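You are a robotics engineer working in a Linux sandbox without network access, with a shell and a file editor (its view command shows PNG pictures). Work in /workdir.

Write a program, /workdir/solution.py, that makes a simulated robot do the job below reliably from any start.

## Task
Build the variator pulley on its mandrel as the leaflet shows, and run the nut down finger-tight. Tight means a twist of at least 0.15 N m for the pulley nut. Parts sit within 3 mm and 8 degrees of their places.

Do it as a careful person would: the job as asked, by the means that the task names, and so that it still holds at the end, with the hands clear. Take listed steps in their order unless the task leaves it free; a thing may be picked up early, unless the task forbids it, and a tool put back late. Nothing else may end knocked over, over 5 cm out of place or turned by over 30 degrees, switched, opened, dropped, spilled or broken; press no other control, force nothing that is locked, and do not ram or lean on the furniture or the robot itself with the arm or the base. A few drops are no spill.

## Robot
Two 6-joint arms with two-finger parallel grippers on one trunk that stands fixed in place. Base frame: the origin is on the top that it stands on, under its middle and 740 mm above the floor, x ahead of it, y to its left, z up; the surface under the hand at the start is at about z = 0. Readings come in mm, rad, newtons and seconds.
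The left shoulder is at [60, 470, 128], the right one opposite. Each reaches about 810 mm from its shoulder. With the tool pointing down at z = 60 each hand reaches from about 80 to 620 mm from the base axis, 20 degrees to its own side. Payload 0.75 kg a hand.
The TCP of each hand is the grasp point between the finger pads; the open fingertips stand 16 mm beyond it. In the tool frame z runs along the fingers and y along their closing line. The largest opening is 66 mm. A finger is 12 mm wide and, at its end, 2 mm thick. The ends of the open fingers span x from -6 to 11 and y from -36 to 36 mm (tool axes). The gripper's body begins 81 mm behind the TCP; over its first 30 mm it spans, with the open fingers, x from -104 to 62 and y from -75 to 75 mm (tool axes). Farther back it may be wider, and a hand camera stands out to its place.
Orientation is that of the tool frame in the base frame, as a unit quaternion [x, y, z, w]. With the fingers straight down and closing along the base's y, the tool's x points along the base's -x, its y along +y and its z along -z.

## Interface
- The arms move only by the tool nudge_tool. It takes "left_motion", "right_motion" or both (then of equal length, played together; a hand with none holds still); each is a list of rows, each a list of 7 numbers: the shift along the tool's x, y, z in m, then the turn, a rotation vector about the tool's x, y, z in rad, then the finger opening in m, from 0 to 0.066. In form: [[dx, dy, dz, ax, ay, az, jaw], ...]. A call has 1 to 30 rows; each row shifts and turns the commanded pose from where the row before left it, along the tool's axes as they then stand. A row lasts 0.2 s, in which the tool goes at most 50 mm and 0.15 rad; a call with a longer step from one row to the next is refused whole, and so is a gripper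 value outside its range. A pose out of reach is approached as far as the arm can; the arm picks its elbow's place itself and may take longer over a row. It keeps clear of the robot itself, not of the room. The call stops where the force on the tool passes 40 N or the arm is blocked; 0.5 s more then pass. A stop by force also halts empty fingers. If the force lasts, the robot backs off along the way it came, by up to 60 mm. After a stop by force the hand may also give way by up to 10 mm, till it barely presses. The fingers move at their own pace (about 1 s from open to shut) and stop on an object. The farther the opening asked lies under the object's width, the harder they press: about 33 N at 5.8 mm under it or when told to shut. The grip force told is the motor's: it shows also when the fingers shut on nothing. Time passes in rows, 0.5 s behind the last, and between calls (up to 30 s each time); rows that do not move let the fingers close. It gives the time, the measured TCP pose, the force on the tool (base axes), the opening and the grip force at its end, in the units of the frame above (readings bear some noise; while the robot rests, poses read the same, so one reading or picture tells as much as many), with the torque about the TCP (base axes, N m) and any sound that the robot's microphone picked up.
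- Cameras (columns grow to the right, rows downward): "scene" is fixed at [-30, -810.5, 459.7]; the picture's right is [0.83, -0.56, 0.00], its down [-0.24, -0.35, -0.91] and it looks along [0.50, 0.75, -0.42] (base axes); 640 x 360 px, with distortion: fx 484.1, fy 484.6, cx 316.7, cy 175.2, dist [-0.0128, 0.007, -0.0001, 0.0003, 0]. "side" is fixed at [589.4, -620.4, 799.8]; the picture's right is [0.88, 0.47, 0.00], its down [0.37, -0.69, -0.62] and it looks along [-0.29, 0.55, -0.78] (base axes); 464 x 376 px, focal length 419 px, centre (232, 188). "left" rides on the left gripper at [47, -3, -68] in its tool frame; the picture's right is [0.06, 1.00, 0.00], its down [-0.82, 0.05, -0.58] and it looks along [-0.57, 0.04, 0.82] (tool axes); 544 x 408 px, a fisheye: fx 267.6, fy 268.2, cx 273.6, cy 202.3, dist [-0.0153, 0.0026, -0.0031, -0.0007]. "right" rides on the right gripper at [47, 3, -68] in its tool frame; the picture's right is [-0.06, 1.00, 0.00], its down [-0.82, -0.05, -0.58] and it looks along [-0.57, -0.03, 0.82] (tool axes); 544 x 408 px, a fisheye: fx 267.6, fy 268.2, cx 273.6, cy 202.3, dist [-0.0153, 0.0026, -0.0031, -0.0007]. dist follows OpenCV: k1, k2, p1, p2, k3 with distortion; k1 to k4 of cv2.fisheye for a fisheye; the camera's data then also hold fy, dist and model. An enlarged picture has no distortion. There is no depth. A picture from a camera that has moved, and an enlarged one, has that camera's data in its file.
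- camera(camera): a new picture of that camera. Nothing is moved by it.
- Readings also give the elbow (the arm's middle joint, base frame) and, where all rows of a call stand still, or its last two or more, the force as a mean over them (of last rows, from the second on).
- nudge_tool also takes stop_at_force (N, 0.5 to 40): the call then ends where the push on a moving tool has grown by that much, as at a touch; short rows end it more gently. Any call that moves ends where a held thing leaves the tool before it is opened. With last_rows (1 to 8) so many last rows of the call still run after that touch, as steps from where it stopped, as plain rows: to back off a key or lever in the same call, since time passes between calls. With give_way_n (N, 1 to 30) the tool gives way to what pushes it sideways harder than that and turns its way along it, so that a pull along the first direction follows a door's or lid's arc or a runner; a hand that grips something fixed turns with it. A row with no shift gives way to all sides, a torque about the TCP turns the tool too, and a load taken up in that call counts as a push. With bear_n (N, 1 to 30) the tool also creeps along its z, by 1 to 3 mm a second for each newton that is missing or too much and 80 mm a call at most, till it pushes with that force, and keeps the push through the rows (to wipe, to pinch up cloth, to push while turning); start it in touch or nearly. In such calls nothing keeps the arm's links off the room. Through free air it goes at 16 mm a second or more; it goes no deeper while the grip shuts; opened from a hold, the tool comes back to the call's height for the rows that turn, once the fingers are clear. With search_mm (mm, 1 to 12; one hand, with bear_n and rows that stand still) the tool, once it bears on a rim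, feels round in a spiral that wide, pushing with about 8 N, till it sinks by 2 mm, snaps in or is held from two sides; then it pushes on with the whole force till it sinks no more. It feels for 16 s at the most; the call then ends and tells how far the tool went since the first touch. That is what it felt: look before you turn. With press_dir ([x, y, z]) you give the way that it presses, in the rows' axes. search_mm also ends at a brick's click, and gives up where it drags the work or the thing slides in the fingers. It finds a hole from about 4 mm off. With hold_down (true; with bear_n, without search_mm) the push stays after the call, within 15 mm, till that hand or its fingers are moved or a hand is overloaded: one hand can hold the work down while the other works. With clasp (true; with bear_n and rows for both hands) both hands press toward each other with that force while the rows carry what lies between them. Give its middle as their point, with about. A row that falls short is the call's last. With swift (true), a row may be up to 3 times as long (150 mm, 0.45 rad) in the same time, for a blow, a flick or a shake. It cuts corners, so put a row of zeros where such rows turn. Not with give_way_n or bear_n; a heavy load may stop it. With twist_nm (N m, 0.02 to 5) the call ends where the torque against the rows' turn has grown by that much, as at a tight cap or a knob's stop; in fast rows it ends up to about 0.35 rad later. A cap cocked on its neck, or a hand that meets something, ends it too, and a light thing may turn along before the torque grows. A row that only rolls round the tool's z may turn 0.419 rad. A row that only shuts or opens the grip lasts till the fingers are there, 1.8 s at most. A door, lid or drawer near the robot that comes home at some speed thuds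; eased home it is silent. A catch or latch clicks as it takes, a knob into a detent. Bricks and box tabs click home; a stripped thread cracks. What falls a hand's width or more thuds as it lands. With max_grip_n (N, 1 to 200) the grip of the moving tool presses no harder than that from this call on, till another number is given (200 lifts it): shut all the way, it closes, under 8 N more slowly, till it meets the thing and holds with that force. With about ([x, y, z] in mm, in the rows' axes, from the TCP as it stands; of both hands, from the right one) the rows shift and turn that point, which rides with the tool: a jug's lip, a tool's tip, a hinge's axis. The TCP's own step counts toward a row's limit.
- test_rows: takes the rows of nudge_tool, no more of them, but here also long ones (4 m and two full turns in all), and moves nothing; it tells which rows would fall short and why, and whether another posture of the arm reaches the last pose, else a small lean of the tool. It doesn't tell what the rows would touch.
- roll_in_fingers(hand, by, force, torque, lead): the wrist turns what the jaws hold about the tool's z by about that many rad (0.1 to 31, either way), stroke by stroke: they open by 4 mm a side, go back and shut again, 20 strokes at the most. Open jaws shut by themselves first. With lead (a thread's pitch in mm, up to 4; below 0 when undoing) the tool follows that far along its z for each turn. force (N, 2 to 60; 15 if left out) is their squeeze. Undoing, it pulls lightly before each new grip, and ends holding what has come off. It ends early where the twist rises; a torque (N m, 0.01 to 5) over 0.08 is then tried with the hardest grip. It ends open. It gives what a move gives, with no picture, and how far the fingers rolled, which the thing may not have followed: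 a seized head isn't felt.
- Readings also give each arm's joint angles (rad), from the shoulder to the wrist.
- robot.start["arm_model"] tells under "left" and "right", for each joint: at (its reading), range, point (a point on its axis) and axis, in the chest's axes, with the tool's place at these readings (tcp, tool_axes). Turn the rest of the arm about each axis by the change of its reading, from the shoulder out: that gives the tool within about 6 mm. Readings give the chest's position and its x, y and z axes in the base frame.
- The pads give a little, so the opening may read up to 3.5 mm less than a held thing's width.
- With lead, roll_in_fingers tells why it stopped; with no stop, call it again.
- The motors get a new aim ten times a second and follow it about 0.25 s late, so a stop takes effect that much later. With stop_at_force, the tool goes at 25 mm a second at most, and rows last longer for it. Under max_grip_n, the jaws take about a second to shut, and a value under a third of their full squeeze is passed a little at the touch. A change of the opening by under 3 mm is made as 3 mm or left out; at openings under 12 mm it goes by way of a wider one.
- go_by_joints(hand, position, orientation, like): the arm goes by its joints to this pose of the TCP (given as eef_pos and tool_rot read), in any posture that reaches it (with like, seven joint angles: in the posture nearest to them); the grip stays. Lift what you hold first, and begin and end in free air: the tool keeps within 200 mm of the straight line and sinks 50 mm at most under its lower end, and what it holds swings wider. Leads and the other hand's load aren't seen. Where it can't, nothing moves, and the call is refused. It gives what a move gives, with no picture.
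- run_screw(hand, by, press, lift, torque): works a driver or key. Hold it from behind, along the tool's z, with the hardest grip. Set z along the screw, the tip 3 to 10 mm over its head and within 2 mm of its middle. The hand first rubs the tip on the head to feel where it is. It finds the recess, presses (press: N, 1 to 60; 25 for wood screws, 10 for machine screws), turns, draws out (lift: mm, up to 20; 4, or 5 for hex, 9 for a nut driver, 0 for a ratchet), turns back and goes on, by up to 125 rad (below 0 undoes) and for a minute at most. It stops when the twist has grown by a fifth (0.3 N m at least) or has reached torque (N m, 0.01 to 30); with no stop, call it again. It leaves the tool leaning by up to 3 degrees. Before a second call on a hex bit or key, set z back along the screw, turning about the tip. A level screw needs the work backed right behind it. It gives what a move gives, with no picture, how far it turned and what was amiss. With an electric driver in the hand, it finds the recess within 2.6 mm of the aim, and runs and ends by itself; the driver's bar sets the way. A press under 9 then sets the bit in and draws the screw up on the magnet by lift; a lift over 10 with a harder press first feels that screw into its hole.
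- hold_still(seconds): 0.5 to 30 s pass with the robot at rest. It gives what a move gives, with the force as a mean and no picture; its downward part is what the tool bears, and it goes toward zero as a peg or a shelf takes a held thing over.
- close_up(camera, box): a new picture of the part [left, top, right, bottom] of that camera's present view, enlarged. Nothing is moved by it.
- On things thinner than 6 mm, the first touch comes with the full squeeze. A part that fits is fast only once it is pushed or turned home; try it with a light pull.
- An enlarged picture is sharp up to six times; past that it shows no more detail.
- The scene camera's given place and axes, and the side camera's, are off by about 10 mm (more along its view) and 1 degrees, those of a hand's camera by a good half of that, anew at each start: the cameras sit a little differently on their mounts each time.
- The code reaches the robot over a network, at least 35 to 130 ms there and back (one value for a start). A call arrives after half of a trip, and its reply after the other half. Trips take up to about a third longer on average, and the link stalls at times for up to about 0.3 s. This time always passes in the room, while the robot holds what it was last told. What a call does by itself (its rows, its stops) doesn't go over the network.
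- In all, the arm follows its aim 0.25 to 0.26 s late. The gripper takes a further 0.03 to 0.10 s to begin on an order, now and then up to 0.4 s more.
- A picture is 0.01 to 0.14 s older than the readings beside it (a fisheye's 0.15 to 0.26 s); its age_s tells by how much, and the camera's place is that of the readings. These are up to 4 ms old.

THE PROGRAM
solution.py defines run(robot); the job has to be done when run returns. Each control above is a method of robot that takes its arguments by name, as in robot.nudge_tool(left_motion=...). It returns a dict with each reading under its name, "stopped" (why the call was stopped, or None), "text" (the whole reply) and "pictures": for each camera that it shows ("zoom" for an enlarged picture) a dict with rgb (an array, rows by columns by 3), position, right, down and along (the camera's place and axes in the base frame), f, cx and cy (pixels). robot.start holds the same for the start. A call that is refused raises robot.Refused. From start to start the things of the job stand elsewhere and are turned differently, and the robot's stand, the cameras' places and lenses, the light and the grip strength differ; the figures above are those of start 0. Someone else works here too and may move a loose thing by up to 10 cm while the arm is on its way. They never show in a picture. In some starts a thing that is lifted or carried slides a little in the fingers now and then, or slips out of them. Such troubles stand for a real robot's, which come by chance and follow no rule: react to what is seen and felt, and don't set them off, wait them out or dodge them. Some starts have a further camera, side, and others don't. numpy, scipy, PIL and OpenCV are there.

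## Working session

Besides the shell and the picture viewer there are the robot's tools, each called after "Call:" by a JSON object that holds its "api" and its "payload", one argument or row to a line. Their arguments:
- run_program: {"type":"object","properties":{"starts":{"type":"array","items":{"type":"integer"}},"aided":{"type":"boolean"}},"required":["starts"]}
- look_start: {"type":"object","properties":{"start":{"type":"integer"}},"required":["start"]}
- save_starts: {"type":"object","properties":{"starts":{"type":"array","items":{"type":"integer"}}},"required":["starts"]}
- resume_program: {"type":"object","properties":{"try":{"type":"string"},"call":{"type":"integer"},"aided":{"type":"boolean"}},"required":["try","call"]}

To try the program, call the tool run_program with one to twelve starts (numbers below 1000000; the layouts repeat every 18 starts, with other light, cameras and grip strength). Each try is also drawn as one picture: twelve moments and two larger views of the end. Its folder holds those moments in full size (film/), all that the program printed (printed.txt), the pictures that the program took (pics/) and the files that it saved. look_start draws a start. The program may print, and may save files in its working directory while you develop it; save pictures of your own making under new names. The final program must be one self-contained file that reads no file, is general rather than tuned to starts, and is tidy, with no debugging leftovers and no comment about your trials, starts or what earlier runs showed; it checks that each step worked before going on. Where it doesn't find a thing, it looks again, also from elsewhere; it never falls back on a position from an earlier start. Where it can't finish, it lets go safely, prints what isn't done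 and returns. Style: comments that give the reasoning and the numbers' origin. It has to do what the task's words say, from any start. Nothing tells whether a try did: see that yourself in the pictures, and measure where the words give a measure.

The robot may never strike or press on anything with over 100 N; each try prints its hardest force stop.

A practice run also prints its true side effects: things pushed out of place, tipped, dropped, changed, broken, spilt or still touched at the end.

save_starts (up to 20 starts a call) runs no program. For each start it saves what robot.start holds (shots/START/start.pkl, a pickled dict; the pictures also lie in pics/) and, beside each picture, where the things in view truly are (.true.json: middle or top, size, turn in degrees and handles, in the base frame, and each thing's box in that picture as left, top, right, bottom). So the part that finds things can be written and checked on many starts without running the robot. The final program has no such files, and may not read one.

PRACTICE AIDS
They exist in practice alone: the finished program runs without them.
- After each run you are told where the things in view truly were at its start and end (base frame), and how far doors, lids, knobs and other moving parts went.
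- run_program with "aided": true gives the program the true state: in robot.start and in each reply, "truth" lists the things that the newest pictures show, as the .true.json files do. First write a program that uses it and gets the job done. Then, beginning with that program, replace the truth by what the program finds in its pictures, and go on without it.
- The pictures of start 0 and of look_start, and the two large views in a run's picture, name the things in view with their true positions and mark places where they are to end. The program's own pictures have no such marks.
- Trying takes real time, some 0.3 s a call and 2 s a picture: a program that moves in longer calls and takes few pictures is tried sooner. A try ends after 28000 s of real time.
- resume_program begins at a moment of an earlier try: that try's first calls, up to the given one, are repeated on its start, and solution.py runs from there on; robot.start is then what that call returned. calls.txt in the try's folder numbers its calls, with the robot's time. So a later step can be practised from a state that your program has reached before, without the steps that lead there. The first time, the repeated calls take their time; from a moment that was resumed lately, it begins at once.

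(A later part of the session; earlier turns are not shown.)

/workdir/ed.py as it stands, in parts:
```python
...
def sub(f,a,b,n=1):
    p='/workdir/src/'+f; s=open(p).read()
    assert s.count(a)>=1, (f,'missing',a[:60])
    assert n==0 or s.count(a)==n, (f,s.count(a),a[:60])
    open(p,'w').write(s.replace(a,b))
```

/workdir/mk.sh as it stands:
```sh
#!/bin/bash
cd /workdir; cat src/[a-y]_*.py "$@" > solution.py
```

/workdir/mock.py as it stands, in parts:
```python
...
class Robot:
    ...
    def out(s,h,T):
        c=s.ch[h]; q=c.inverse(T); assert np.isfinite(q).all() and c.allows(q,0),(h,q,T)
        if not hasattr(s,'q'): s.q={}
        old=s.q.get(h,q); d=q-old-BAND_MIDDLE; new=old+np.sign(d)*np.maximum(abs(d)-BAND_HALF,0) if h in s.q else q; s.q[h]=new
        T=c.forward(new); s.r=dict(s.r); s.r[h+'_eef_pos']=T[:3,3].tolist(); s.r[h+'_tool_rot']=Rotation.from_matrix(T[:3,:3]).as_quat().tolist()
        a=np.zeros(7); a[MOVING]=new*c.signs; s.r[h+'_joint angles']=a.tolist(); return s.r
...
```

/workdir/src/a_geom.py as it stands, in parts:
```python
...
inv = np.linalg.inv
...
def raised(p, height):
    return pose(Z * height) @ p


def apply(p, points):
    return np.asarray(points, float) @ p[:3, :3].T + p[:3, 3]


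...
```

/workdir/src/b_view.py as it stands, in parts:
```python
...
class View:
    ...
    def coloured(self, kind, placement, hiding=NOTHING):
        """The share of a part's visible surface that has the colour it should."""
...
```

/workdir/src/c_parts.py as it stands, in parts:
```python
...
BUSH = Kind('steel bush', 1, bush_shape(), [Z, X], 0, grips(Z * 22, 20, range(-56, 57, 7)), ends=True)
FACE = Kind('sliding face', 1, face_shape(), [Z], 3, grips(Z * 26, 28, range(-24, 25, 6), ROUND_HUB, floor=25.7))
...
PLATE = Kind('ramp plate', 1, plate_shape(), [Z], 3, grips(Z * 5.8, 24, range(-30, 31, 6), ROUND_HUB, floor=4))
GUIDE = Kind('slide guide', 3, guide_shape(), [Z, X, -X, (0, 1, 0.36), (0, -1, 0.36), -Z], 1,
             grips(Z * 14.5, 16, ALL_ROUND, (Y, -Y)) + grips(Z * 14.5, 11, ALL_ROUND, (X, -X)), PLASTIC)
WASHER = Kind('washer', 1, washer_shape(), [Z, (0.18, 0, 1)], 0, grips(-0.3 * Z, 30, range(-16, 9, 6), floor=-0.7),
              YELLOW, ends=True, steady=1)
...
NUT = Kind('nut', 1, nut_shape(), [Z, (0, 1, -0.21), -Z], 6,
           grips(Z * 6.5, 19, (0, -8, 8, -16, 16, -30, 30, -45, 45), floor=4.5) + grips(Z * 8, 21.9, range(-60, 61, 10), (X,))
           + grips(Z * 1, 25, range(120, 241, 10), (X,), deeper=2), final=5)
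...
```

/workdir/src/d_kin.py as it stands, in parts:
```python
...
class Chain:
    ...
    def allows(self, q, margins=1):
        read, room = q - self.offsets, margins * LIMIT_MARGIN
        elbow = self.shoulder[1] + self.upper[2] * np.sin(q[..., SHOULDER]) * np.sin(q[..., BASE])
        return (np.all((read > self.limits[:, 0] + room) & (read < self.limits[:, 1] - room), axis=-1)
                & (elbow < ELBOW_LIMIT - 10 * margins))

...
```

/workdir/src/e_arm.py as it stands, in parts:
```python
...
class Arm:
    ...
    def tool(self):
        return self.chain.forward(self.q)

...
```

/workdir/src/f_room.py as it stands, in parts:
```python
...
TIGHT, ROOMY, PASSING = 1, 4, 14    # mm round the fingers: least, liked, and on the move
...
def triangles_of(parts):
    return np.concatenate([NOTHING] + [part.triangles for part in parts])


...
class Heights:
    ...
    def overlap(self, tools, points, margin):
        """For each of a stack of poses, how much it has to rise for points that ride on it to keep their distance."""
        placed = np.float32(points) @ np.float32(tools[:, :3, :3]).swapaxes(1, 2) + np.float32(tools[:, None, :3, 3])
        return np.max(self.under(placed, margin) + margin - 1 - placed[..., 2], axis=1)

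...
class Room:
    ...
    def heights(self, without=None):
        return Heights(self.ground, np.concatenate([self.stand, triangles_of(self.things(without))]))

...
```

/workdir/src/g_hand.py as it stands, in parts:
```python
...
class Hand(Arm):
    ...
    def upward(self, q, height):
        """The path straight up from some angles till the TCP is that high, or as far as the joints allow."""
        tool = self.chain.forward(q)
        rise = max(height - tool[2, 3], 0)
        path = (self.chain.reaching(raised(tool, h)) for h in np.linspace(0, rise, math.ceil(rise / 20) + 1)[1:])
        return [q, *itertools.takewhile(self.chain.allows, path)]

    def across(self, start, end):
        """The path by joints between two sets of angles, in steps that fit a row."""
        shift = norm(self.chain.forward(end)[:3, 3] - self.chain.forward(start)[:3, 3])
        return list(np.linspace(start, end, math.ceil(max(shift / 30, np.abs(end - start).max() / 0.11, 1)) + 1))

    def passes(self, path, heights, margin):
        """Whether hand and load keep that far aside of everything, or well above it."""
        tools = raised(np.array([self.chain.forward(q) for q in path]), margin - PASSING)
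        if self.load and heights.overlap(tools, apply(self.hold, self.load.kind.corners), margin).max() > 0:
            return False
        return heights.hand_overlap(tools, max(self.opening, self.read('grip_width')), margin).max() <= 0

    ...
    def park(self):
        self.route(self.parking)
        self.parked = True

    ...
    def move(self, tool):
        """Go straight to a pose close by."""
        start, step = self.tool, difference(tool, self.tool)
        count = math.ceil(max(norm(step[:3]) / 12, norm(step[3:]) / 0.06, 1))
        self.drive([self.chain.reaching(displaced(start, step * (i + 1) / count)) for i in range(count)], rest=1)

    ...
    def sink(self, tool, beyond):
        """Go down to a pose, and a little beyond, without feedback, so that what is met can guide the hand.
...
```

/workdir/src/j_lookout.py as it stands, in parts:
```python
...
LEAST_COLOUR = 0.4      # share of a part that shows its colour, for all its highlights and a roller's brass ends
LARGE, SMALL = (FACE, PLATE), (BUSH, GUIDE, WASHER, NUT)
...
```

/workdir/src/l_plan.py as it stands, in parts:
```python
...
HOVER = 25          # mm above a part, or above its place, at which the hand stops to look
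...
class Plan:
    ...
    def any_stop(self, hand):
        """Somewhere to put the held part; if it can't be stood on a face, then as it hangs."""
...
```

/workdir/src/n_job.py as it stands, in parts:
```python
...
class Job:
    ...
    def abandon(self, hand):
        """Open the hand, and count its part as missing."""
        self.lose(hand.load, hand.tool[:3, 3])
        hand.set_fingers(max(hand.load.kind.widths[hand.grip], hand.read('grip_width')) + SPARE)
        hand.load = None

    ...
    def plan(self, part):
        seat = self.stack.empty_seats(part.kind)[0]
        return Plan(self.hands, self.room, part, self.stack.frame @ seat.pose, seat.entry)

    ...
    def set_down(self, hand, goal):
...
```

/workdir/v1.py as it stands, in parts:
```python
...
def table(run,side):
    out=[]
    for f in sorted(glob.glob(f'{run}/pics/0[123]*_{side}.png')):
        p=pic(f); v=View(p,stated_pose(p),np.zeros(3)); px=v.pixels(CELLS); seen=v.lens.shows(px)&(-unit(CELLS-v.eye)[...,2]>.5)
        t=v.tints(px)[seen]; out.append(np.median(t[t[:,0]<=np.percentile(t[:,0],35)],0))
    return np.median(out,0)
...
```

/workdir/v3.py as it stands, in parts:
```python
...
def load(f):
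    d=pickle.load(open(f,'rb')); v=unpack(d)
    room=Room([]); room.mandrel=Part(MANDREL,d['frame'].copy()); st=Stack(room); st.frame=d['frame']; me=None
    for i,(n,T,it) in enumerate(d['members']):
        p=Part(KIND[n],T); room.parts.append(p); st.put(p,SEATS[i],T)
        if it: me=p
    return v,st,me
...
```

```bash
cd /workdir && cat src/c_parts.py
```

```text
# --------------------------------------------------------------------------
# The things, as measured from enlarged pictures. A part has z along its axis
# (or up, as it is built in) and its origin at the middle of its foot.
# --------------------------------------------------------------------------

SEAT_Z = 44.4          # top of the fixed face's cone, on which the bush stands
TIP_Z = 101.9          # end of the mandrel's thread
BUSH_HEIGHT = 33.0
PLATE_HEIGHT = 10.6
WASHER_HEIGHT = 3.0
TRAY_Z, BAR_Y = 8.0, -64.0     # a tray's thickness; the place of the bar across the narrow one
RIB_TOP = 38.0         # above the sliding face's foot, like its rim
TIP = pose((3.3, 0, 16), rot(Y * 4.05 * DEG))   # middle of the fingers' ends, and their lean, in the tool


def post_shape():
    """The round part of the mandrel: the fixed face, the shaft and its thread."""
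    shape = Shape().lathe([(0, 29.3), (56, 29.3), (56, 32.2), (40, 36.2), (6.85, SEAT_Z)], 32)
    shape.lathe([(6.85, SEAT_Z), (6.85, 86.6), (5.95, 87.6), (5.95, 100.4), (4.9, TIP_Z), (0, TIP_Z)], 16)
    shape.circle(56, 32.2, 2.5).circle(56, 29.3, 5).circle(6.85, SEAT_Z).circle(4.9, TIP_Z, 0.6)
    return shape.flanks(6.85, 46, 86).flanks(5.95, 89, 100, 0.7)


def bolt_shape(z):
    return Shape().block(hexagon(4.2, z), hexagon(4.2, z + 3.5)).outline(hexagon(4.2, z + 3.5), 1.4)


def mandrel_shape():
    """The whole mandrel. Its blue base has edges only, because parts may stand on it."""
    shape = post_shape()
    for sx, sy in itertools.product((-1, 1), repeat=2):
        shape.add(bolt_shape(10), upright((sx * 53, sy * 63, 0), 90 * DEG))
    for side in (-1, 1):
        shape.line((side * 64.6, -62, 9.3), (side * 64.6, 62, 9.3), 3)
        shape.line((-52, side * 74.8, 9.3), (52, side * 74.8, 9.3), 3)
    return shape


def bush_shape():
    h = BUSH_HEIGHT
    shape = Shape().lathe([(7.05, 0), (9.2, 0), (10, 0.9), (10, h - 0.9), (9.2, h), (7.05, h), (7.05, 0)])
    for rim, end in ((0.9, 0), (h - 0.9, h)):
        shape.circle(10, rim, 0.7).circle(9.2, end, 0.7).circle(7.05, end, 0.5)
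    return shape.flanks(10, 1, h - 1, 0.5)


def face_shape():
    """The sliding face, with a rib on x and the roller channels at 30, 90, ... degrees."""
    shape = Shape().lathe([(14, 0), (56, 10), (56, 12.6), (48, 12.6), (48, RIB_TOP), (44.6, RIB_TOP),
                           (44.6, 18.2), (17.6, 12)], 36)
    shape.lathe([(17.6, 12), (17.6, 24.2), (14, 24.2), (14, 31.2), (11.2, 31.2), (10.16, 30.2), (10.16, 0), (14, 0)])
    shape.circle(56, 12.6, 3).circle(48, RIB_TOP, 2).circle(44.6, RIB_TOP, 2)
    shape.circle(14, 31.2).circle(11.2, 31.2).circle(17.6, 24.2, 2).circle(14, 24.2, 2)

    def wedge(channel, z):
        half = (43.3 - 2 * channel) * math.tan(30 * DEG)
        return np.array([(2 * channel, 0, z), (43.3, -half, z), (43.3, half, z)])

    wall = Shape().block(wedge(7.62, 12), wedge(7.62, 21.2)).block(wedge(8.62, 21.2), wedge(8.62, 22.2))
    point, left, right = wedge(8.62, 22.2)
    wall.line(point, left, 1.5).line(point, right, 1.5)
    rib = Shape().box((36.4, -2, 22.2), (44.6, 2, 36.1))
    rib.block(rectangle(36.4, 44.6, -2, 2, 36.1), rectangle(36.4, 44.6, -1.07, 1.07, RIB_TOP))
    rib.line((36.4, -1.07, RIB_TOP), (36.4, 1.07, RIB_TOP), 0.4)
    for side in (-1, 1):
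        rib.line((36.4, side * 2, 36.1), (44.6, side * 2, 36.1), 0.7)
        rib.line((36.4, side * 1.07, RIB_TOP), (44.6, side * 1.07, RIB_TOP), 0.7)
        rib.line((36.4, side * 2, 22.2), (36.4, side * 2, 36.1), 0.7)
    for i in range(6):
        shape.add(wall, turned(Z * i * 60 * DEG))
    for i in range(3):
        shape.add(rib, turned(Z * i * 120 * DEG))
    return shape


def plate_shape():
    """The ramp plate, with a notch on x."""
    radius, thick, half, bottom = 43.7, 2.5, 5.73, 31.2
    gap, mouth = math.asin(half / radius), math.sqrt(radius ** 2 - half ** 2)
    sector = np.array([polar(radius, a) for a in np.linspace(gap, 120 * DEG - gap, 10)]
                      + [polar(9, 90 * DEG - 9.5 * DEG), polar(9, 30 * DEG + 9.5 * DEG)])
    third = Shape().block(sector, sector + Z * thick).box((7.15, -half, 0), (bottom, half, thick))
    third.circle(radius, thick, 1.5, gap, 120 * DEG - gap).circle(radius, 0, 3, gap, 120 * DEG - gap)
    for z in (0, thick):
        third.line((bottom, -half, z), (bottom, half, z), 0.7)
        for side in (-1, 1):
            third.line((bottom, side * half, z), (mouth, side * half, z), 0.7)
    pad = Shape().box((17.5, -5.1, thick), (38.7, 5.1, 3.9)).outline(rectangle(17.5, 38.7, -5.1, 5.1, 3.9), 3)
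    shape = Shape().lathe([(12, 0), (12, PLATE_HEIGHT), (7.15, PLATE_HEIGHT), (7.15, 0)])
    for i in range(3):
        shape.add(third, turned(Z * i * 120 * DEG))
    for i in range(6):
        shape.add(pad, turned(Z * (30 + i * 60) * DEG))
    return shape.circle(12, PLATE_HEIGHT, 0.7).circle(7.15, PLATE_HEIGHT, 0.5).circle(12, thick)


def roller_shape():
    """A roller, with its origin in its middle."""
    shape = Shape().lathe([(0, -7), (8.2, -7), (9, -6.2), (9, 6.2), (8.2, 7), (0, 7)], 20).flanks(9, -6, 6, 0.35)
    for end in (-1, 1):
        shape.circle(9, end * 6.2, 0.7).circle(8.2, end * 7, 0.7).circle(6.6, end * 7.1).circle(3, end * 7.1)
    return shape


def guide_shape():
    """A slide guide: a head 11 x 16 on two legs, with the slot for the rib open toward x."""
    shape = Shape().box((-5.5, -8, 13), (5.5, 8, 20)).box((-5.5, -8, 10), (-1.5, 8, 13))
    shape.box((-5.5, -5.1, 1.9), (-1.5, 5.1, 10)).box((-5.5, -4.1, 0), (-1.5, 4.1, 1.9))
    shape.outline(rectangle(-5.5, 5.5, -8, 8, 20), 0.5)
    edges = [((-5.5, -4.1, 0), (-5.5, 4.1, 0)), ((-1.5, -8, 20), (-1.5, 8, 20))]     # a seam shows on its top
    for s in (-1, 1):
        shape.box((-1.5, s * 2.28, 10), (5.5, s * 8, 13)).box((-1.5, s * 2.28, 1.9), (5.5, s * 5.1, 10))
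        edges += [((-5.5, s * 8, 10), (5.5, s * 8, 10)), ((-5.5, s * 4.1, 0), (5.5, s * 4.1, 0)),
                  ((5.5, s * 2.28, 1.9), (5.5, s * 2.28, 13)), ((5.5, s * 2.28, 13), (5.5, 0, 13))]
        for x in (-5.5, 5.5):
            edges += [((x, s * 8, 10), (x, s * 8, 20)), ((x, s * 8, 10), (x, s * 5.1, 10)),
                      ((x, s * 5.1, 10), (x, s * 5.1, 1.9)), ((x, s * 5.1, 1.9), (x, s * 4.1, 0))]
    for a, b in edges:
        shape.line(a, b, 0.5)
    return shape


def washer_shape():
    h = WASHER_HEIGHT
    shape = Shape().lathe([(6.35, 0.45), (6.8, 0), (15, 0), (15, h), (6.8, h), (6.35, h - 0.45), (6.35, 0.45)])
    for side, bore in ((0, 0.45), (h, h - 0.45)):
        shape.circle(15, side, 0.6).circle(6.8, side, 1.5).circle(6.35, bore, 0.6)
    return shape


def nut_shape():
    """The flange nut, with corners on x and flats 19 mm apart across y."""
    shape = Shape().lathe([(6.14, 14), (6.14, 0), (12.5, 0), (12.5, 2.1), (9.5, 2.1)])
    shape.block(hexagon(10.95, 2.1), hexagon(10.95, 13.9)).outline(hexagon(10.6, 14), 0.5)
    for corner in hexagon(10.95, 0):
        shape.line(corner + Z * 2.1, corner + Z * 13.5, 0.7)
    shape.outline(hexagon(10.95, 2.1)).circle(12.5, 2.1, 0.7).circle(12.5, 0, 0.7)
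    return shape.circle(6.14, 14, 0.5).circle(6.14, 0, 0.5)


def tray_shape():
    """The narrow tray: a board with three pockets, and a bar with a peg that is meant for the washer."""
    shape = Shape()
    boxes = [((-25, -107.5, 0), (25, 107.5, TRAY_Z), 3), ((-16, BAR_Y - 4, TRAY_Z), (16, BAR_Y + 4, 16), 1)]
    for y in (-14, 28, 70):
        boxes.append(((-8.8, y - 9.3, TRAY_Z), (8.8, y + 9.3, 12.3), 1))
        shape.outline(rectangle(-6.35, 6.35, y - 6.85, y + 6.85, 12.3))
    for low, high, step in boxes:
        shape.box(low, high)
        for z in (low[2], high[2]):
            shape.outline(rectangle(low[0], high[0], low[1], high[1], z), step)
    for side in (-1, 1):
        shape.add(bolt_shape(TRAY_Z), upright((side * 18, -side * 100.5, 0), 90 * DEG))
    return shape.add(Shape().lathe([(5.2, 16), (5.2, 18.4), (0, 18.4)]).circle(5.2, 18.4), pose(Y * BAR_Y))


def leaflet_shape():
    """The leaflet: an A3 sheet that leans back on a prop, with its origin in the middle of its foot."""
    shape = Shape()
    for low in np.arange(0, 1, 0.04):
        shape.block(rectangle(145 * low + 0.5, 193, -211, 211, 267 * low),
                    rectangle(145 * (low + 0.04) + 0.5, 193, -211, 211, 267 * (low + 0.04)))
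    return shape.outline(np.array([(0, -211, 0), (0, 211, 0), (145, 211, 267), (145, -211, 267)]), 6)


def finger_ring(opening, side, back):
    """Corners of a finger's cross-section so far behind its end. The pads part a little toward the hand."""
    half, inner = 5.05 + 0.28 * back, opening / 2 - 0.14 + 0.1 * back
    return apply(TIP, rectangle(-half, half, side * inner, side * (inner + 1.6 + 0.354 * back), -back))


def fingers_shape(opening):
    shape = Shape()
    for side in (-1, 1):
        end, middle = finger_ring(opening, side, 0), finger_ring(opening, side, 45)
        shape.block(end, finger_ring(opening, side, 70)).outline(end, 0.4)
        for a, b in zip(end, middle):
            shape.line(a, b)
        window = finger_ring(opening, side, 17.7)[:2].mean(axis=0)   # point of the opening in the pad
        for share in (0.285, 0.715):
            shape.line(window, middle[0] + (middle[1] - middle[0]) * share)
    return shape


def grips(point, width, tilts, closings=(Y,), deeper=0.0, floor=-np.inf):
    """Tool poses in a part's frame, each with the width that it holds.

    The fingers come from the part's top, tilted by so many degrees round the closing line.
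    Their ends meet the point, or go a little deeper, but keep their corners above the floor.
    """
    turns = [spin(closing, tilt * DEG) @ np.column_stack([np.cross(closing, -Z), closing, -Z])
             for closing in closings for tilt in tilts]
    tools = [pose(point, turn) @ pose(Z * deeper - TIP[:3, 3]) for turn in turns]
    return [(raised(tool, max(floor - apply(tool, finger_ring(width, 1, 0))[:, 2].min(), 0)), width) for tool in tools]


# Pale, warm and bright. Wood is warm by 0.4 and the mandrel's base by -0.45; steel mirrors the table.
METAL = (-0.1, -0.28, -9), (0.28, 0.28, 9)
PLASTIC = (0.03, -0.28, -0.1), (0.28, 0.28, 9)
YELLOW = (-0.3, 0.2, -9), (0.06, 9, 9)
SCARLET = (0.3, 0.5, -9), (9, 9, 9)


class Kind:
    """What is known of one sort of part.

    colour: the least and the most of the tints that it shows.
    rests: the directions in the part that can point up when it lies still; the first is as built in.
    order: in how many turns round its z it looks the same (0 if it is round).
    ends: whether it is the same with its ends swapped.
    steady: how many of the rests, from the first on, it can be set down in.
    final: how many of the holds, from the first on, it can be built in with.
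    """

    def __init__(self, name, count, shape, rests, order, holds=(), colour=METAL, ends=False, steady=None, final=None):
        self.name, self.count, self.shape, self.order, self.colour, self.ends = name, count, shape, order, colour, ends
        self.rests, self.steady, self.final = unit(rests), steady or len(rests), final or len(holds)
        self.grips, self.widths = np.array([g for g, _ in holds]), np.array([w for _, w in holds])
        self.corners = np.unique(shape.triangles.reshape(-1, 3).round(2), axis=0)
        self.middle = Z * (self.corners[:, 2].min() + self.corners[:, 2].max()) / 2
        self.radius = float(np.linalg.norm(self.corners - self.middle, axis=1).max())
        self.symmetries = upright((0, 0, 0), np.linspace(0, 2 * math.pi, order or 24, endpoint=False))
        if ends:
            self.symmetries = np.concatenate([self.symmetries, self.symmetries @ turned(Y * math.pi, self.middle)])

    def resting(self, up, place, step):
        """The unlike poses, step apart in yaw, with that direction up and the middle over a place on the ground."""
        if abs(up[2]) > 0.999:
            period = 2 * math.pi / self.order if self.order else step
        else:
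            period = math.pi if self.ends and not up[2] else 2 * math.pi
        tipped = rot(swing(up, Z)) if up[2] > -0.999 else rot(Y * math.pi)
        height = -((self.corners - self.middle) @ tipped[2]).min()
        turns = spin(Z, np.arange(0, period - 1e-6, step)) @ tipped
        return pose(place + Z * height - turns @ self.middle, turns)

    def equivalent(self, placement, like):
        """Of the poses that look the same as this one, the one that is turned most like another."""
        same = max(placement @ self.symmetries, key=lambda p: np.sum(p[:3, :3] * like[:3, :3]))
        return same if self.order else pose(same[:3, 3], rot(swing(like[:3, 2], same[:3, 2])) @ like[:3, :3])

    def mismatch(self, a, b):
        """How far apart two poses of such a part are: mm at its middle, and degrees."""
        return norm(apply(a, self.middle) - apply(b, self.middle)), norm(difference(self.equivalent(a, b), b)[3:]) / DEG


ROUND_HUB = [polar(1, i * 15 * DEG) for i in range(8)]     # a third of a turn is all that differs
ALL_ROUND = range(-180, 180, 10)
# The fingers' ends go where they stay 2 mm or more above whatever the part stands on or in.
BUSH = Kind('steel bush', 1, bush_shape(), [Z, X], 0, grips(Z * 22, 20, range(-56, 57, 7)), ends=True)
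FACE = Kind('sliding face', 1, face_shape(), [Z], 3, grips(Z * 26, 28, range(-24, 25, 6), ROUND_HUB, floor=25.7))
ROLLER = Kind('roller', 6, roller_shape(), [X, Z], 0, colour=SCARLET, ends=True,
              holds=[(pose(X * 2.5, np.column_stack([-Y, Z, -X])) @ pose(-TIP[:3, 3]), 14)]
              + grips(0 * Z, 18, range(-90, 91, 10), deeper=2), final=1)
PLATE = Kind('ramp plate', 1, plate_shape(), [Z], 3, grips(Z * 5.8, 24, range(-30, 31, 6), ROUND_HUB, floor=4))
GUIDE = Kind('slide guide', 3, guide_shape(), [Z, X, -X, (0, 1, 0.36), (0, -1, 0.36), -Z], 1,
             grips(Z * 14.5, 16, ALL_ROUND, (Y, -Y)) + grips(Z * 14.5, 11, ALL_ROUND, (X, -X)), PLASTIC)
WASHER = Kind('washer', 1, washer_shape(), [Z, (0.18, 0, 1)], 0, grips(-0.3 * Z, 30, range(-16, 9, 6), floor=-0.7),
              YELLOW, ends=True, steady=1)
# The nut goes on by its flats. Corners and flange serve to set it upright.
NUT = Kind('nut', 1, nut_shape(), [Z, (0, 1, -0.21), -Z], 6,
           grips(Z * 6.5, 19, (0, -8, 8, -16, 16, -30, 30, -45, 45), floor=4.5) + grips(Z * 8, 21.9, range(-60, 61, 10), (X,))
           + grips(Z * 1, 25, range(120, 241, 10), (X,), deeper=2), final=5)
KINDS = [BUSH, FACE, ROLLER, PLATE, GUIDE, WASHER, NUT]     # in the leaflet's order
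MANDREL = Kind('mandrel', 1, mandrel_shape(), [Z], 2)
TRAY = Kind('tray', 1, tray_shape(), [Z], 1)
LEAFLET = Kind('leaflet', 1, leaflet_shape(), [Z], 1)
POST = post_shape()
```

```bash
cd /workdir && cp -r src old/src_028 && cat ed.py && cat > /tmp/e.py <<'E'
import sys; sys.path.insert(0,'/workdir')
from ed import sub
sub('g_hand','''        for margin, height in itertools.product((PASSING, ROOMY), range(0, 340, 15)):
            up, down = self.upward(start, height), self.upward(goal, height)[::-1]
            middle = self.across(up[-1], down[0])
            if self.chain.allows(np.array(middle[1:]), 0.3).all() and self.passes(middle, heights, margin):
''','''        # A hand may have come to rest just inside a wall's margin, so at last its own place goes unchecked.
        for margin, height, first in [*itertools.product((PASSING, ROOMY), range(0, 340, 15), [0]),
                                      *itertools.product([ROOMY], (200, 260, 320), [1])]:
            up, down = self.upward(start, height), self.upward(goal, height)[::-1]
            middle = self.across(up[-1], down[0])
            if self.chain.allows(np.array(middle[1:]), 0.3).all() and self.passes(middle[first:], heights, margin):
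''')
sub('j_lookout','''LARGE, SMALL = (FACE, PLATE), (BUSH, GUIDE, WASHER, NUT)

''','''LARGE, SMALL = (FACE, PLATE), (BUSH, GUIDE, WASHER, NUT)


def shows_colour(view, kind, placement, hiding):
    """Whether a loose part has its colour. A guide may show mostly shaded sides, which look like the table."""
    return view.coloured(kind, placement, hiding) > LEAST_COLOUR * (0.25 if kind is GUIDE else 1)

''')
sub('j_lookout','view.coloured(kind, fit.pose, hiding) > LEAST_COLOUR]','shows_colour(view, kind, fit.pose, hiding)]')
sub('n_job','''view.coloured(kind, fit.pose, triangles_of(near)) < LEAST_COLOUR:
            hand.failures.pop()
''','''not shows_colour(view, kind, fit.pose, triangles_of(near)):
''')
sub('n_job','''            for _ in range(4):
                try:
                    if hand.load:
                        self.set_down(hand, self.plan(hand.load).any_stop(hand))
                    hand.park()
''','''            for attempt in range(6):
                try:
                    if hand.load and attempt < 3:
                        self.set_down(hand, self.plan(hand.load).any_stop(hand))
                    elif hand.load:
                        corners = apply(hand.hold, hand.load.kind.corners)
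                        self.let_down(hand, raised(hand.tool, self.room.heights(hand.load).overlap(hand.tool[None], corners, TIGHT)[0]))
                    hand.park()
''')
sub('n_job','''        else:       # however it lies in the fingers, it is safe to let go of once it touches
            hand.sink(goal @ inv(hand.hold), 15)
            self.abandon(hand)
            hand.move(raised(hand.tool, 2 * HOVER))
''','''        else:
            self.let_down(hand, goal @ inv(hand.hold))

    def let_down(self, hand, tool):
        """However a part lies in the fingers, it is safe to let go of once it touches."""
        hand.sink(tool, 15)
        self.abandon(hand)
        hand.move(raised(hand.tool, 2 * HOVER))
''')
E
python /tmp/e.py; cat src/m_nut.py src/h_calibrate.py
```

```text
import sys
def sub(f,a,b,n=1):
    p='/workdir/src/'+f; s=open(p).read()
    assert s.count(a)>=1, (f,'missing',a[:60])
    assert n==0 or s.count(a)==n, (f,s.count(a),a[:60])
    open(p,'w').write(s.replace(a,b))


# --------------------------------------------------------------------------
# Running the nut down, in strokes of the hand's last joint.
# --------------------------------------------------------------------------

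PITCH = 1.25            # of the M12 fine thread
STROKE = 240 * DEG      # four flats; it fits the joint's range wherever the flats stand
SEATED_TWIST = 0.12     # N m that end a fast stroke; the twist rises by as much again before the hand stands
TIGHT_TWIST = 0.27      # N m over the joint's friction: well above the 0.15 asked, as it is read to about 0.05
LEAST_TWIST = 0.18      # will do where a weak grip is pried open before that
LOOSE_GRIP = 30         # mm; the fingers pass the nut's corners by 4 mm a side


class NutRunner:
    def __init__(self, hands, stack):
        self.hands, self.stack = hands, stack
        self.hand = self.tool = None
        self.frictions = [0.05]     # the torque that is read at the end of free strokes
        self.stage, self.twist = self.run_down, 0.0

    @property
    def nut(self):
        return self.stack.room.built(NUT)[0]

    @property
    def gap(self):
        """Between the nut and the washer."""
        return self.nut.in_frame[2, 3] - TIGHT_Z

    def measure(self, hand):
        """See how high the nut stands and where its flats are."""
        steps = [upright(Z * z, a * DEG) for z in (0, -2, 2) for a in (0, -20, 20)]
        fit = self.stack.inspect(self.stack.look(hand), self.nut, [0.4, 0.4, 3, 1, 1, 15], steps)
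        say('  NUT', round(fit.match, 2), round(fit.support), round(self.gap, 2), fit.pose[:3, 3] - Z * TIGHT_Z, difference(fit.pose, self.nut.in_frame)[3:] / DEG)  # DBG
        if fit.match < 0.55:
            raise Setback('it cannot be made out')
        self.stack.put(self.nut, self.nut.seat, upright(Z * fit.pose[2, 3], heading(fit.pose[:, 0])))

    def on_flats(self, hand, roll):
        """The tool's pose on the pair of flats for which the last joint is nearest to that angle."""
        return min(self.nut.pose @ NUT.symmetries @ NUT.grips[0],
                   key=lambda tool: abs(hand.chain.reaching(tool)[ROLL] - roll))

    @contextlib.contextmanager
    def gripped(self, roll):
        """Hold the nut, with the last joint near that angle, and let go of it whatever happens."""
        hand = self.hand = min(self.hands, key=lambda hand: (hand.chain.strain(raised(self.on_flats(hand, 0), 10)),
                                                             norm(self.nut.middle - hand.chain.shoulder)))
        hand.opening = LOOSE_GRIP
        hand.travel(raised(self.on_flats(hand, roll), 26))
        self.measure(hand)
        tool = self.on_flats(hand, roll)
        hand.creep(raised(tool, 4), 0.8)
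        if hand.sink(tool, 0) > 3:
            raise Setback('the fingers met something')
        try:
            hand.set_fingers(0)
            say('  nut grip', hand.read('grip_width'), hand.read('finger_force'), (hand.tool - tool)[:3, 3])  # DBG
            if not hand.holds(NUT.widths[0]):
                raise Setback('the fingers missed it')
            self.tool, before = raised(tool, hand.height_over(tool)), hand.q[ROLL]
            yield hand
            angle = hand.q[ROLL] - before
            drop = min(PITCH * angle / (2 * math.pi), max(self.gap, 0))
            self.stack.put(self.nut, self.nut.seat, self.nut.in_frame @ upright(-Z * drop, -angle))
        finally:
            stopped = hand.reply['stopped']
            hand.set_fingers(LOOSE_GRIP)
            if stopped:
                hand.resynchronise()

    def turn(self, angles, push=0, **options):
        """Take the hand along the thread, clockwise by these angles from where it took hold."""
        path = [raised(turned(-Z * a, self.nut.middle) @ self.tool, -push - PITCH * a / (2 * math.pi)) for a in angles]
        free = self.hand.follow([self.hand.chain.reaching(tool) for tool in path], learn=False, **options)
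        say('  turn', round(angles[-1] / DEG), round(difference(self.tool, self.hand.tool)[5] / DEG), (self.hand.reply['stopped'] or '')[:70], (self.hand.tool - path[-1])[:3, 3], self.hand.read('grip_width'), self.hand.read('contact_force'), self.hand.read('wrist_torque'))  # DBG
        return free

    def run_down(self):
        """One fast stroke; at half the speed when the nut is about to seat. A push of 3 mm, some 5 N, starts the thread."""
        with self.gripped(-STROKE / 2) as hand:
            stroke = STROKE if self.gap > 1.2 else STROKE / 2
            if self.turn(np.linspace(0, stroke, 31)[1:], 3 * (self.gap > THREAD_Z - TIGHT_Z - 1.5), twist_nm=SEATED_TWIST):
                self.frictions.append(hand.read('wrist_torque')[2])
            else:
                self.stage = self.tighten

    def tighten(self):
        """Turn on in small steps till the twist is there, or till the flats begin to pry the fingers open."""
        with self.gripped(-STROKE / 4) as hand:
            width, friction, twists = hand.read('grip_width'), np.clip(np.median(self.frictions), 0, 0.15), [0, 0]
            for angle in np.arange(4, 90, 4) * DEG:
                if not self.turn([angle], rest=3):
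                    break
                twists.append(hand.read('wrist_torque')[2] - friction)
                if np.mean(twists[-2:]) > TIGHT_TWIST or hand.read('grip_width') > width + 0.5:
                    break
        self.twist = np.convolve(twists, [0.5, 0.5]).max()
        say('  TWIST', round(self.twist, 2), friction, round(self.gap, 2))  # DBG
        if self.twist > LEAST_TWIST:
            self.stage = self.back_off if self.gap > 1.5 else None
        elif self.twist < SEATED_TWIST:
            self.stage = self.run_down

    def back_off(self):
        """The nut binds before it is down: undo a stroke, to start afresh."""
        with self.gripped(STROKE / 2):
            self.turn(np.linspace(0, -STROKE, 31)[1:], twist_nm=2 * TIGHT_TWIST)
        self.stage = self.run_down


# --------------------------------------------------------------------------
# The joints read a few degrees off. Pictures of the mandrel from several
# postures tell by how much, and at the same time where the mandrel stands.
# --------------------------------------------------------------------------

OFFSET_SPREAD = np.array([1.0, 0.6, 0.6, 2.5, 2.5, 2.5]) * DEG
MOUNT_SPREAD = np.array([0.7, 0.7, 0.7, 0.3 * DEG, 0.3 * DEG, 0.3 * DEG])     # left after find_fingers
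SIGHTING_SPREAD = np.array([0.6, 0.6, 0.6, 0.2 * DEG, 0.2 * DEG, 0.2 * DEG])


class Calibration:
    def __init__(self, hands, mandrel):
        self.hands, self.mandrel = hands, mandrel
        self.mounts = [hand.mount for hand in hands]
        self.sightings = []      # (hand's number, its joint readings, the mandrel's middle in its camera)

    def solve(self):
        def misfits(x):
            joints, mounts = x[3:].reshape(2, -1, 6)
            middle = upright((x[0], x[1], self.mandrel.kind.middle[2]), x[2])
            seen = [difference(self.hands[i].chain.forward(angles + joints[i])
                               @ displaced(self.mounts[i], mounts[i]) @ there, middle) / SIGHTING_SPREAD
                    for i, angles, there in self.sightings]
            return np.r_[np.ravel(seen), np.ravel(joints / OFFSET_SPREAD), np.ravel(mounts / MOUNT_SPREAD)]

        start = np.r_[self.mandrel.pose[:2, 3], heading(self.mandrel.pose[:, 0]), np.zeros(24)]
        x = least_squares(misfits, start, loss='soft_l1', x_scale='jac').x
        self.mandrel.pose = upright((x[0], x[1], 0), x[2])
        for hand, mount, joints, step in zip(self.hands, self.mounts, *x[3:].reshape(2, -1, 6)):
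            hand.chain.offsets, hand.mount = joints, displaced(mount, step)
        return misfits(x)

    def sight(self, hand, first):
        mandrel = self.mandrel
        view = hand.look(mandrel.middle - Z * 20, 140 if first else 95)
        depth = unit(mandrel.middle - view.eye)
        guesses = [pose(depth * d) @ mandrel.pose @ turned(Z * yaw * DEG)
                   for d in ((-24, -16, -8, 0, 8, 16, 24) if first else (-8, 0, 8)) for yaw in (-6, -3, 0, 3, 6)]
        fit = best_fits(view, MANDREL, guesses, [40, 40, 40, 4, 4, 4], 65 if first else 25)[0]
        fit = fit_edges([Sight(view, MANDREL.shape)], fit.pose, [30, 30, 30, 4, 4, 4])
        say('sight', hand.side, round(fit.match, 2), difference(fit.pose, mandrel.pose) / [1, 1, 1, DEG, DEG, DEG])  # DBG
        if fit.match < 0.6:
            return False
        self.sightings.append((self.hands.index(hand), hand.angles,
                               inv(view.camera) @ fit.pose @ pose(mandrel.kind.middle)))
        self.solve()
        return True

    def run(self, hand, wanted=5):
        """Look from postures that are easy and unlike each other."""
        tried, good = [], 0
        while good < wanted and len(tried) < 3 * wanted:
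            tools, strain, _ = hand.viewpoints(self.mandrel.middle - Z * 20, 225 if good else 270, self.mandrel)
            for earlier in tried:
                alike = np.sum(tools[:, :3, :3] * earlier, axis=(1, 2))
                strain = strain + 3 * np.exp(2 * (alike - 3))
            tried.append(tools[strain.argmin(), :3, :3])
            with contextlib.suppress(Setback):
                hand.travel(tools[strain.argmin()])
                good += self.sight(hand, first=not good)
        return good >= 3Traceback (most recent call last):
  File "/tmp/e.py", line 3, in <module>
    sub('g_hand','''        for margin, height in itertools.product((PASSING, ROOMY), range(0, 340, 15)):
    ~~~^^^^^^^^^^^^^^^^^^^^^^^^^^^^^^^^^^^^^^^^^^^^^^^^^^^^^^^^^^^^^^^^^^^^^^^^^^^^^^^^^^^^^^^^^^^^^^^^^^
                up, down = self.upward(start, height), self.upward(goal, height)[::-1]
                ^^^^^^^^^^^^^^^^^^^^^^^^^^^^^^^^^^^^^^^^^^^^^^^^^^^^^^^^^^^^^^^^^^^^^^
    ...<7 lines>...
                if self.chain.allows(np.array(middle[1:]), 0.3).all() and self.passes(middle[first:], heights, margin):
                ^^^^^^^^^^^^^^^^^^^^^^^^^^^^^^^^^^^^^^^^^^^^^^^^^^^^^^^^^^^^^^^^^^^^^^^^^^^^^^^^^^^^^^^^^^^^^^^^^^^^^^^
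    ''')
    ^^^^
  File "/workdir/ed.py", line 3, in sub
    p='/workdir/src/'+f; s=open(p).read()
                           ~~~~^^^
FileNotFoundError: [Errno 2] No such file or directory: '/workdir/src/g_hand'
```

```bash
cd /workdir && sed -i "s|p='/workdir/src/'+f;|p='/workdir/src/'+f+('' if f.endswith('.py') else '.py');|" ed.py && python /tmp/e.py && ./mk.sh x1.py && OMP_NUM_THREADS=1 python mock.py 10 && cat > show.sh <<'E'
#!/bin/bash
# summary of a run: setbacks and endings
for d in /workdir/runs/$1_start*; do echo "$(basename $d): $(grep -h 'SETBACK\|DONE' $d/out.txt | cut -c1-90 | uniq -c | sed 's/  */ /g; s/SETBACK //' | tr '\n' ';')"; done
E
chmod +x show.sh
```

```text
The pulley is built, and the nut is down and tight with about 0.35 N m.
10 calls 519 pics 82 t 774 cpu 57
```

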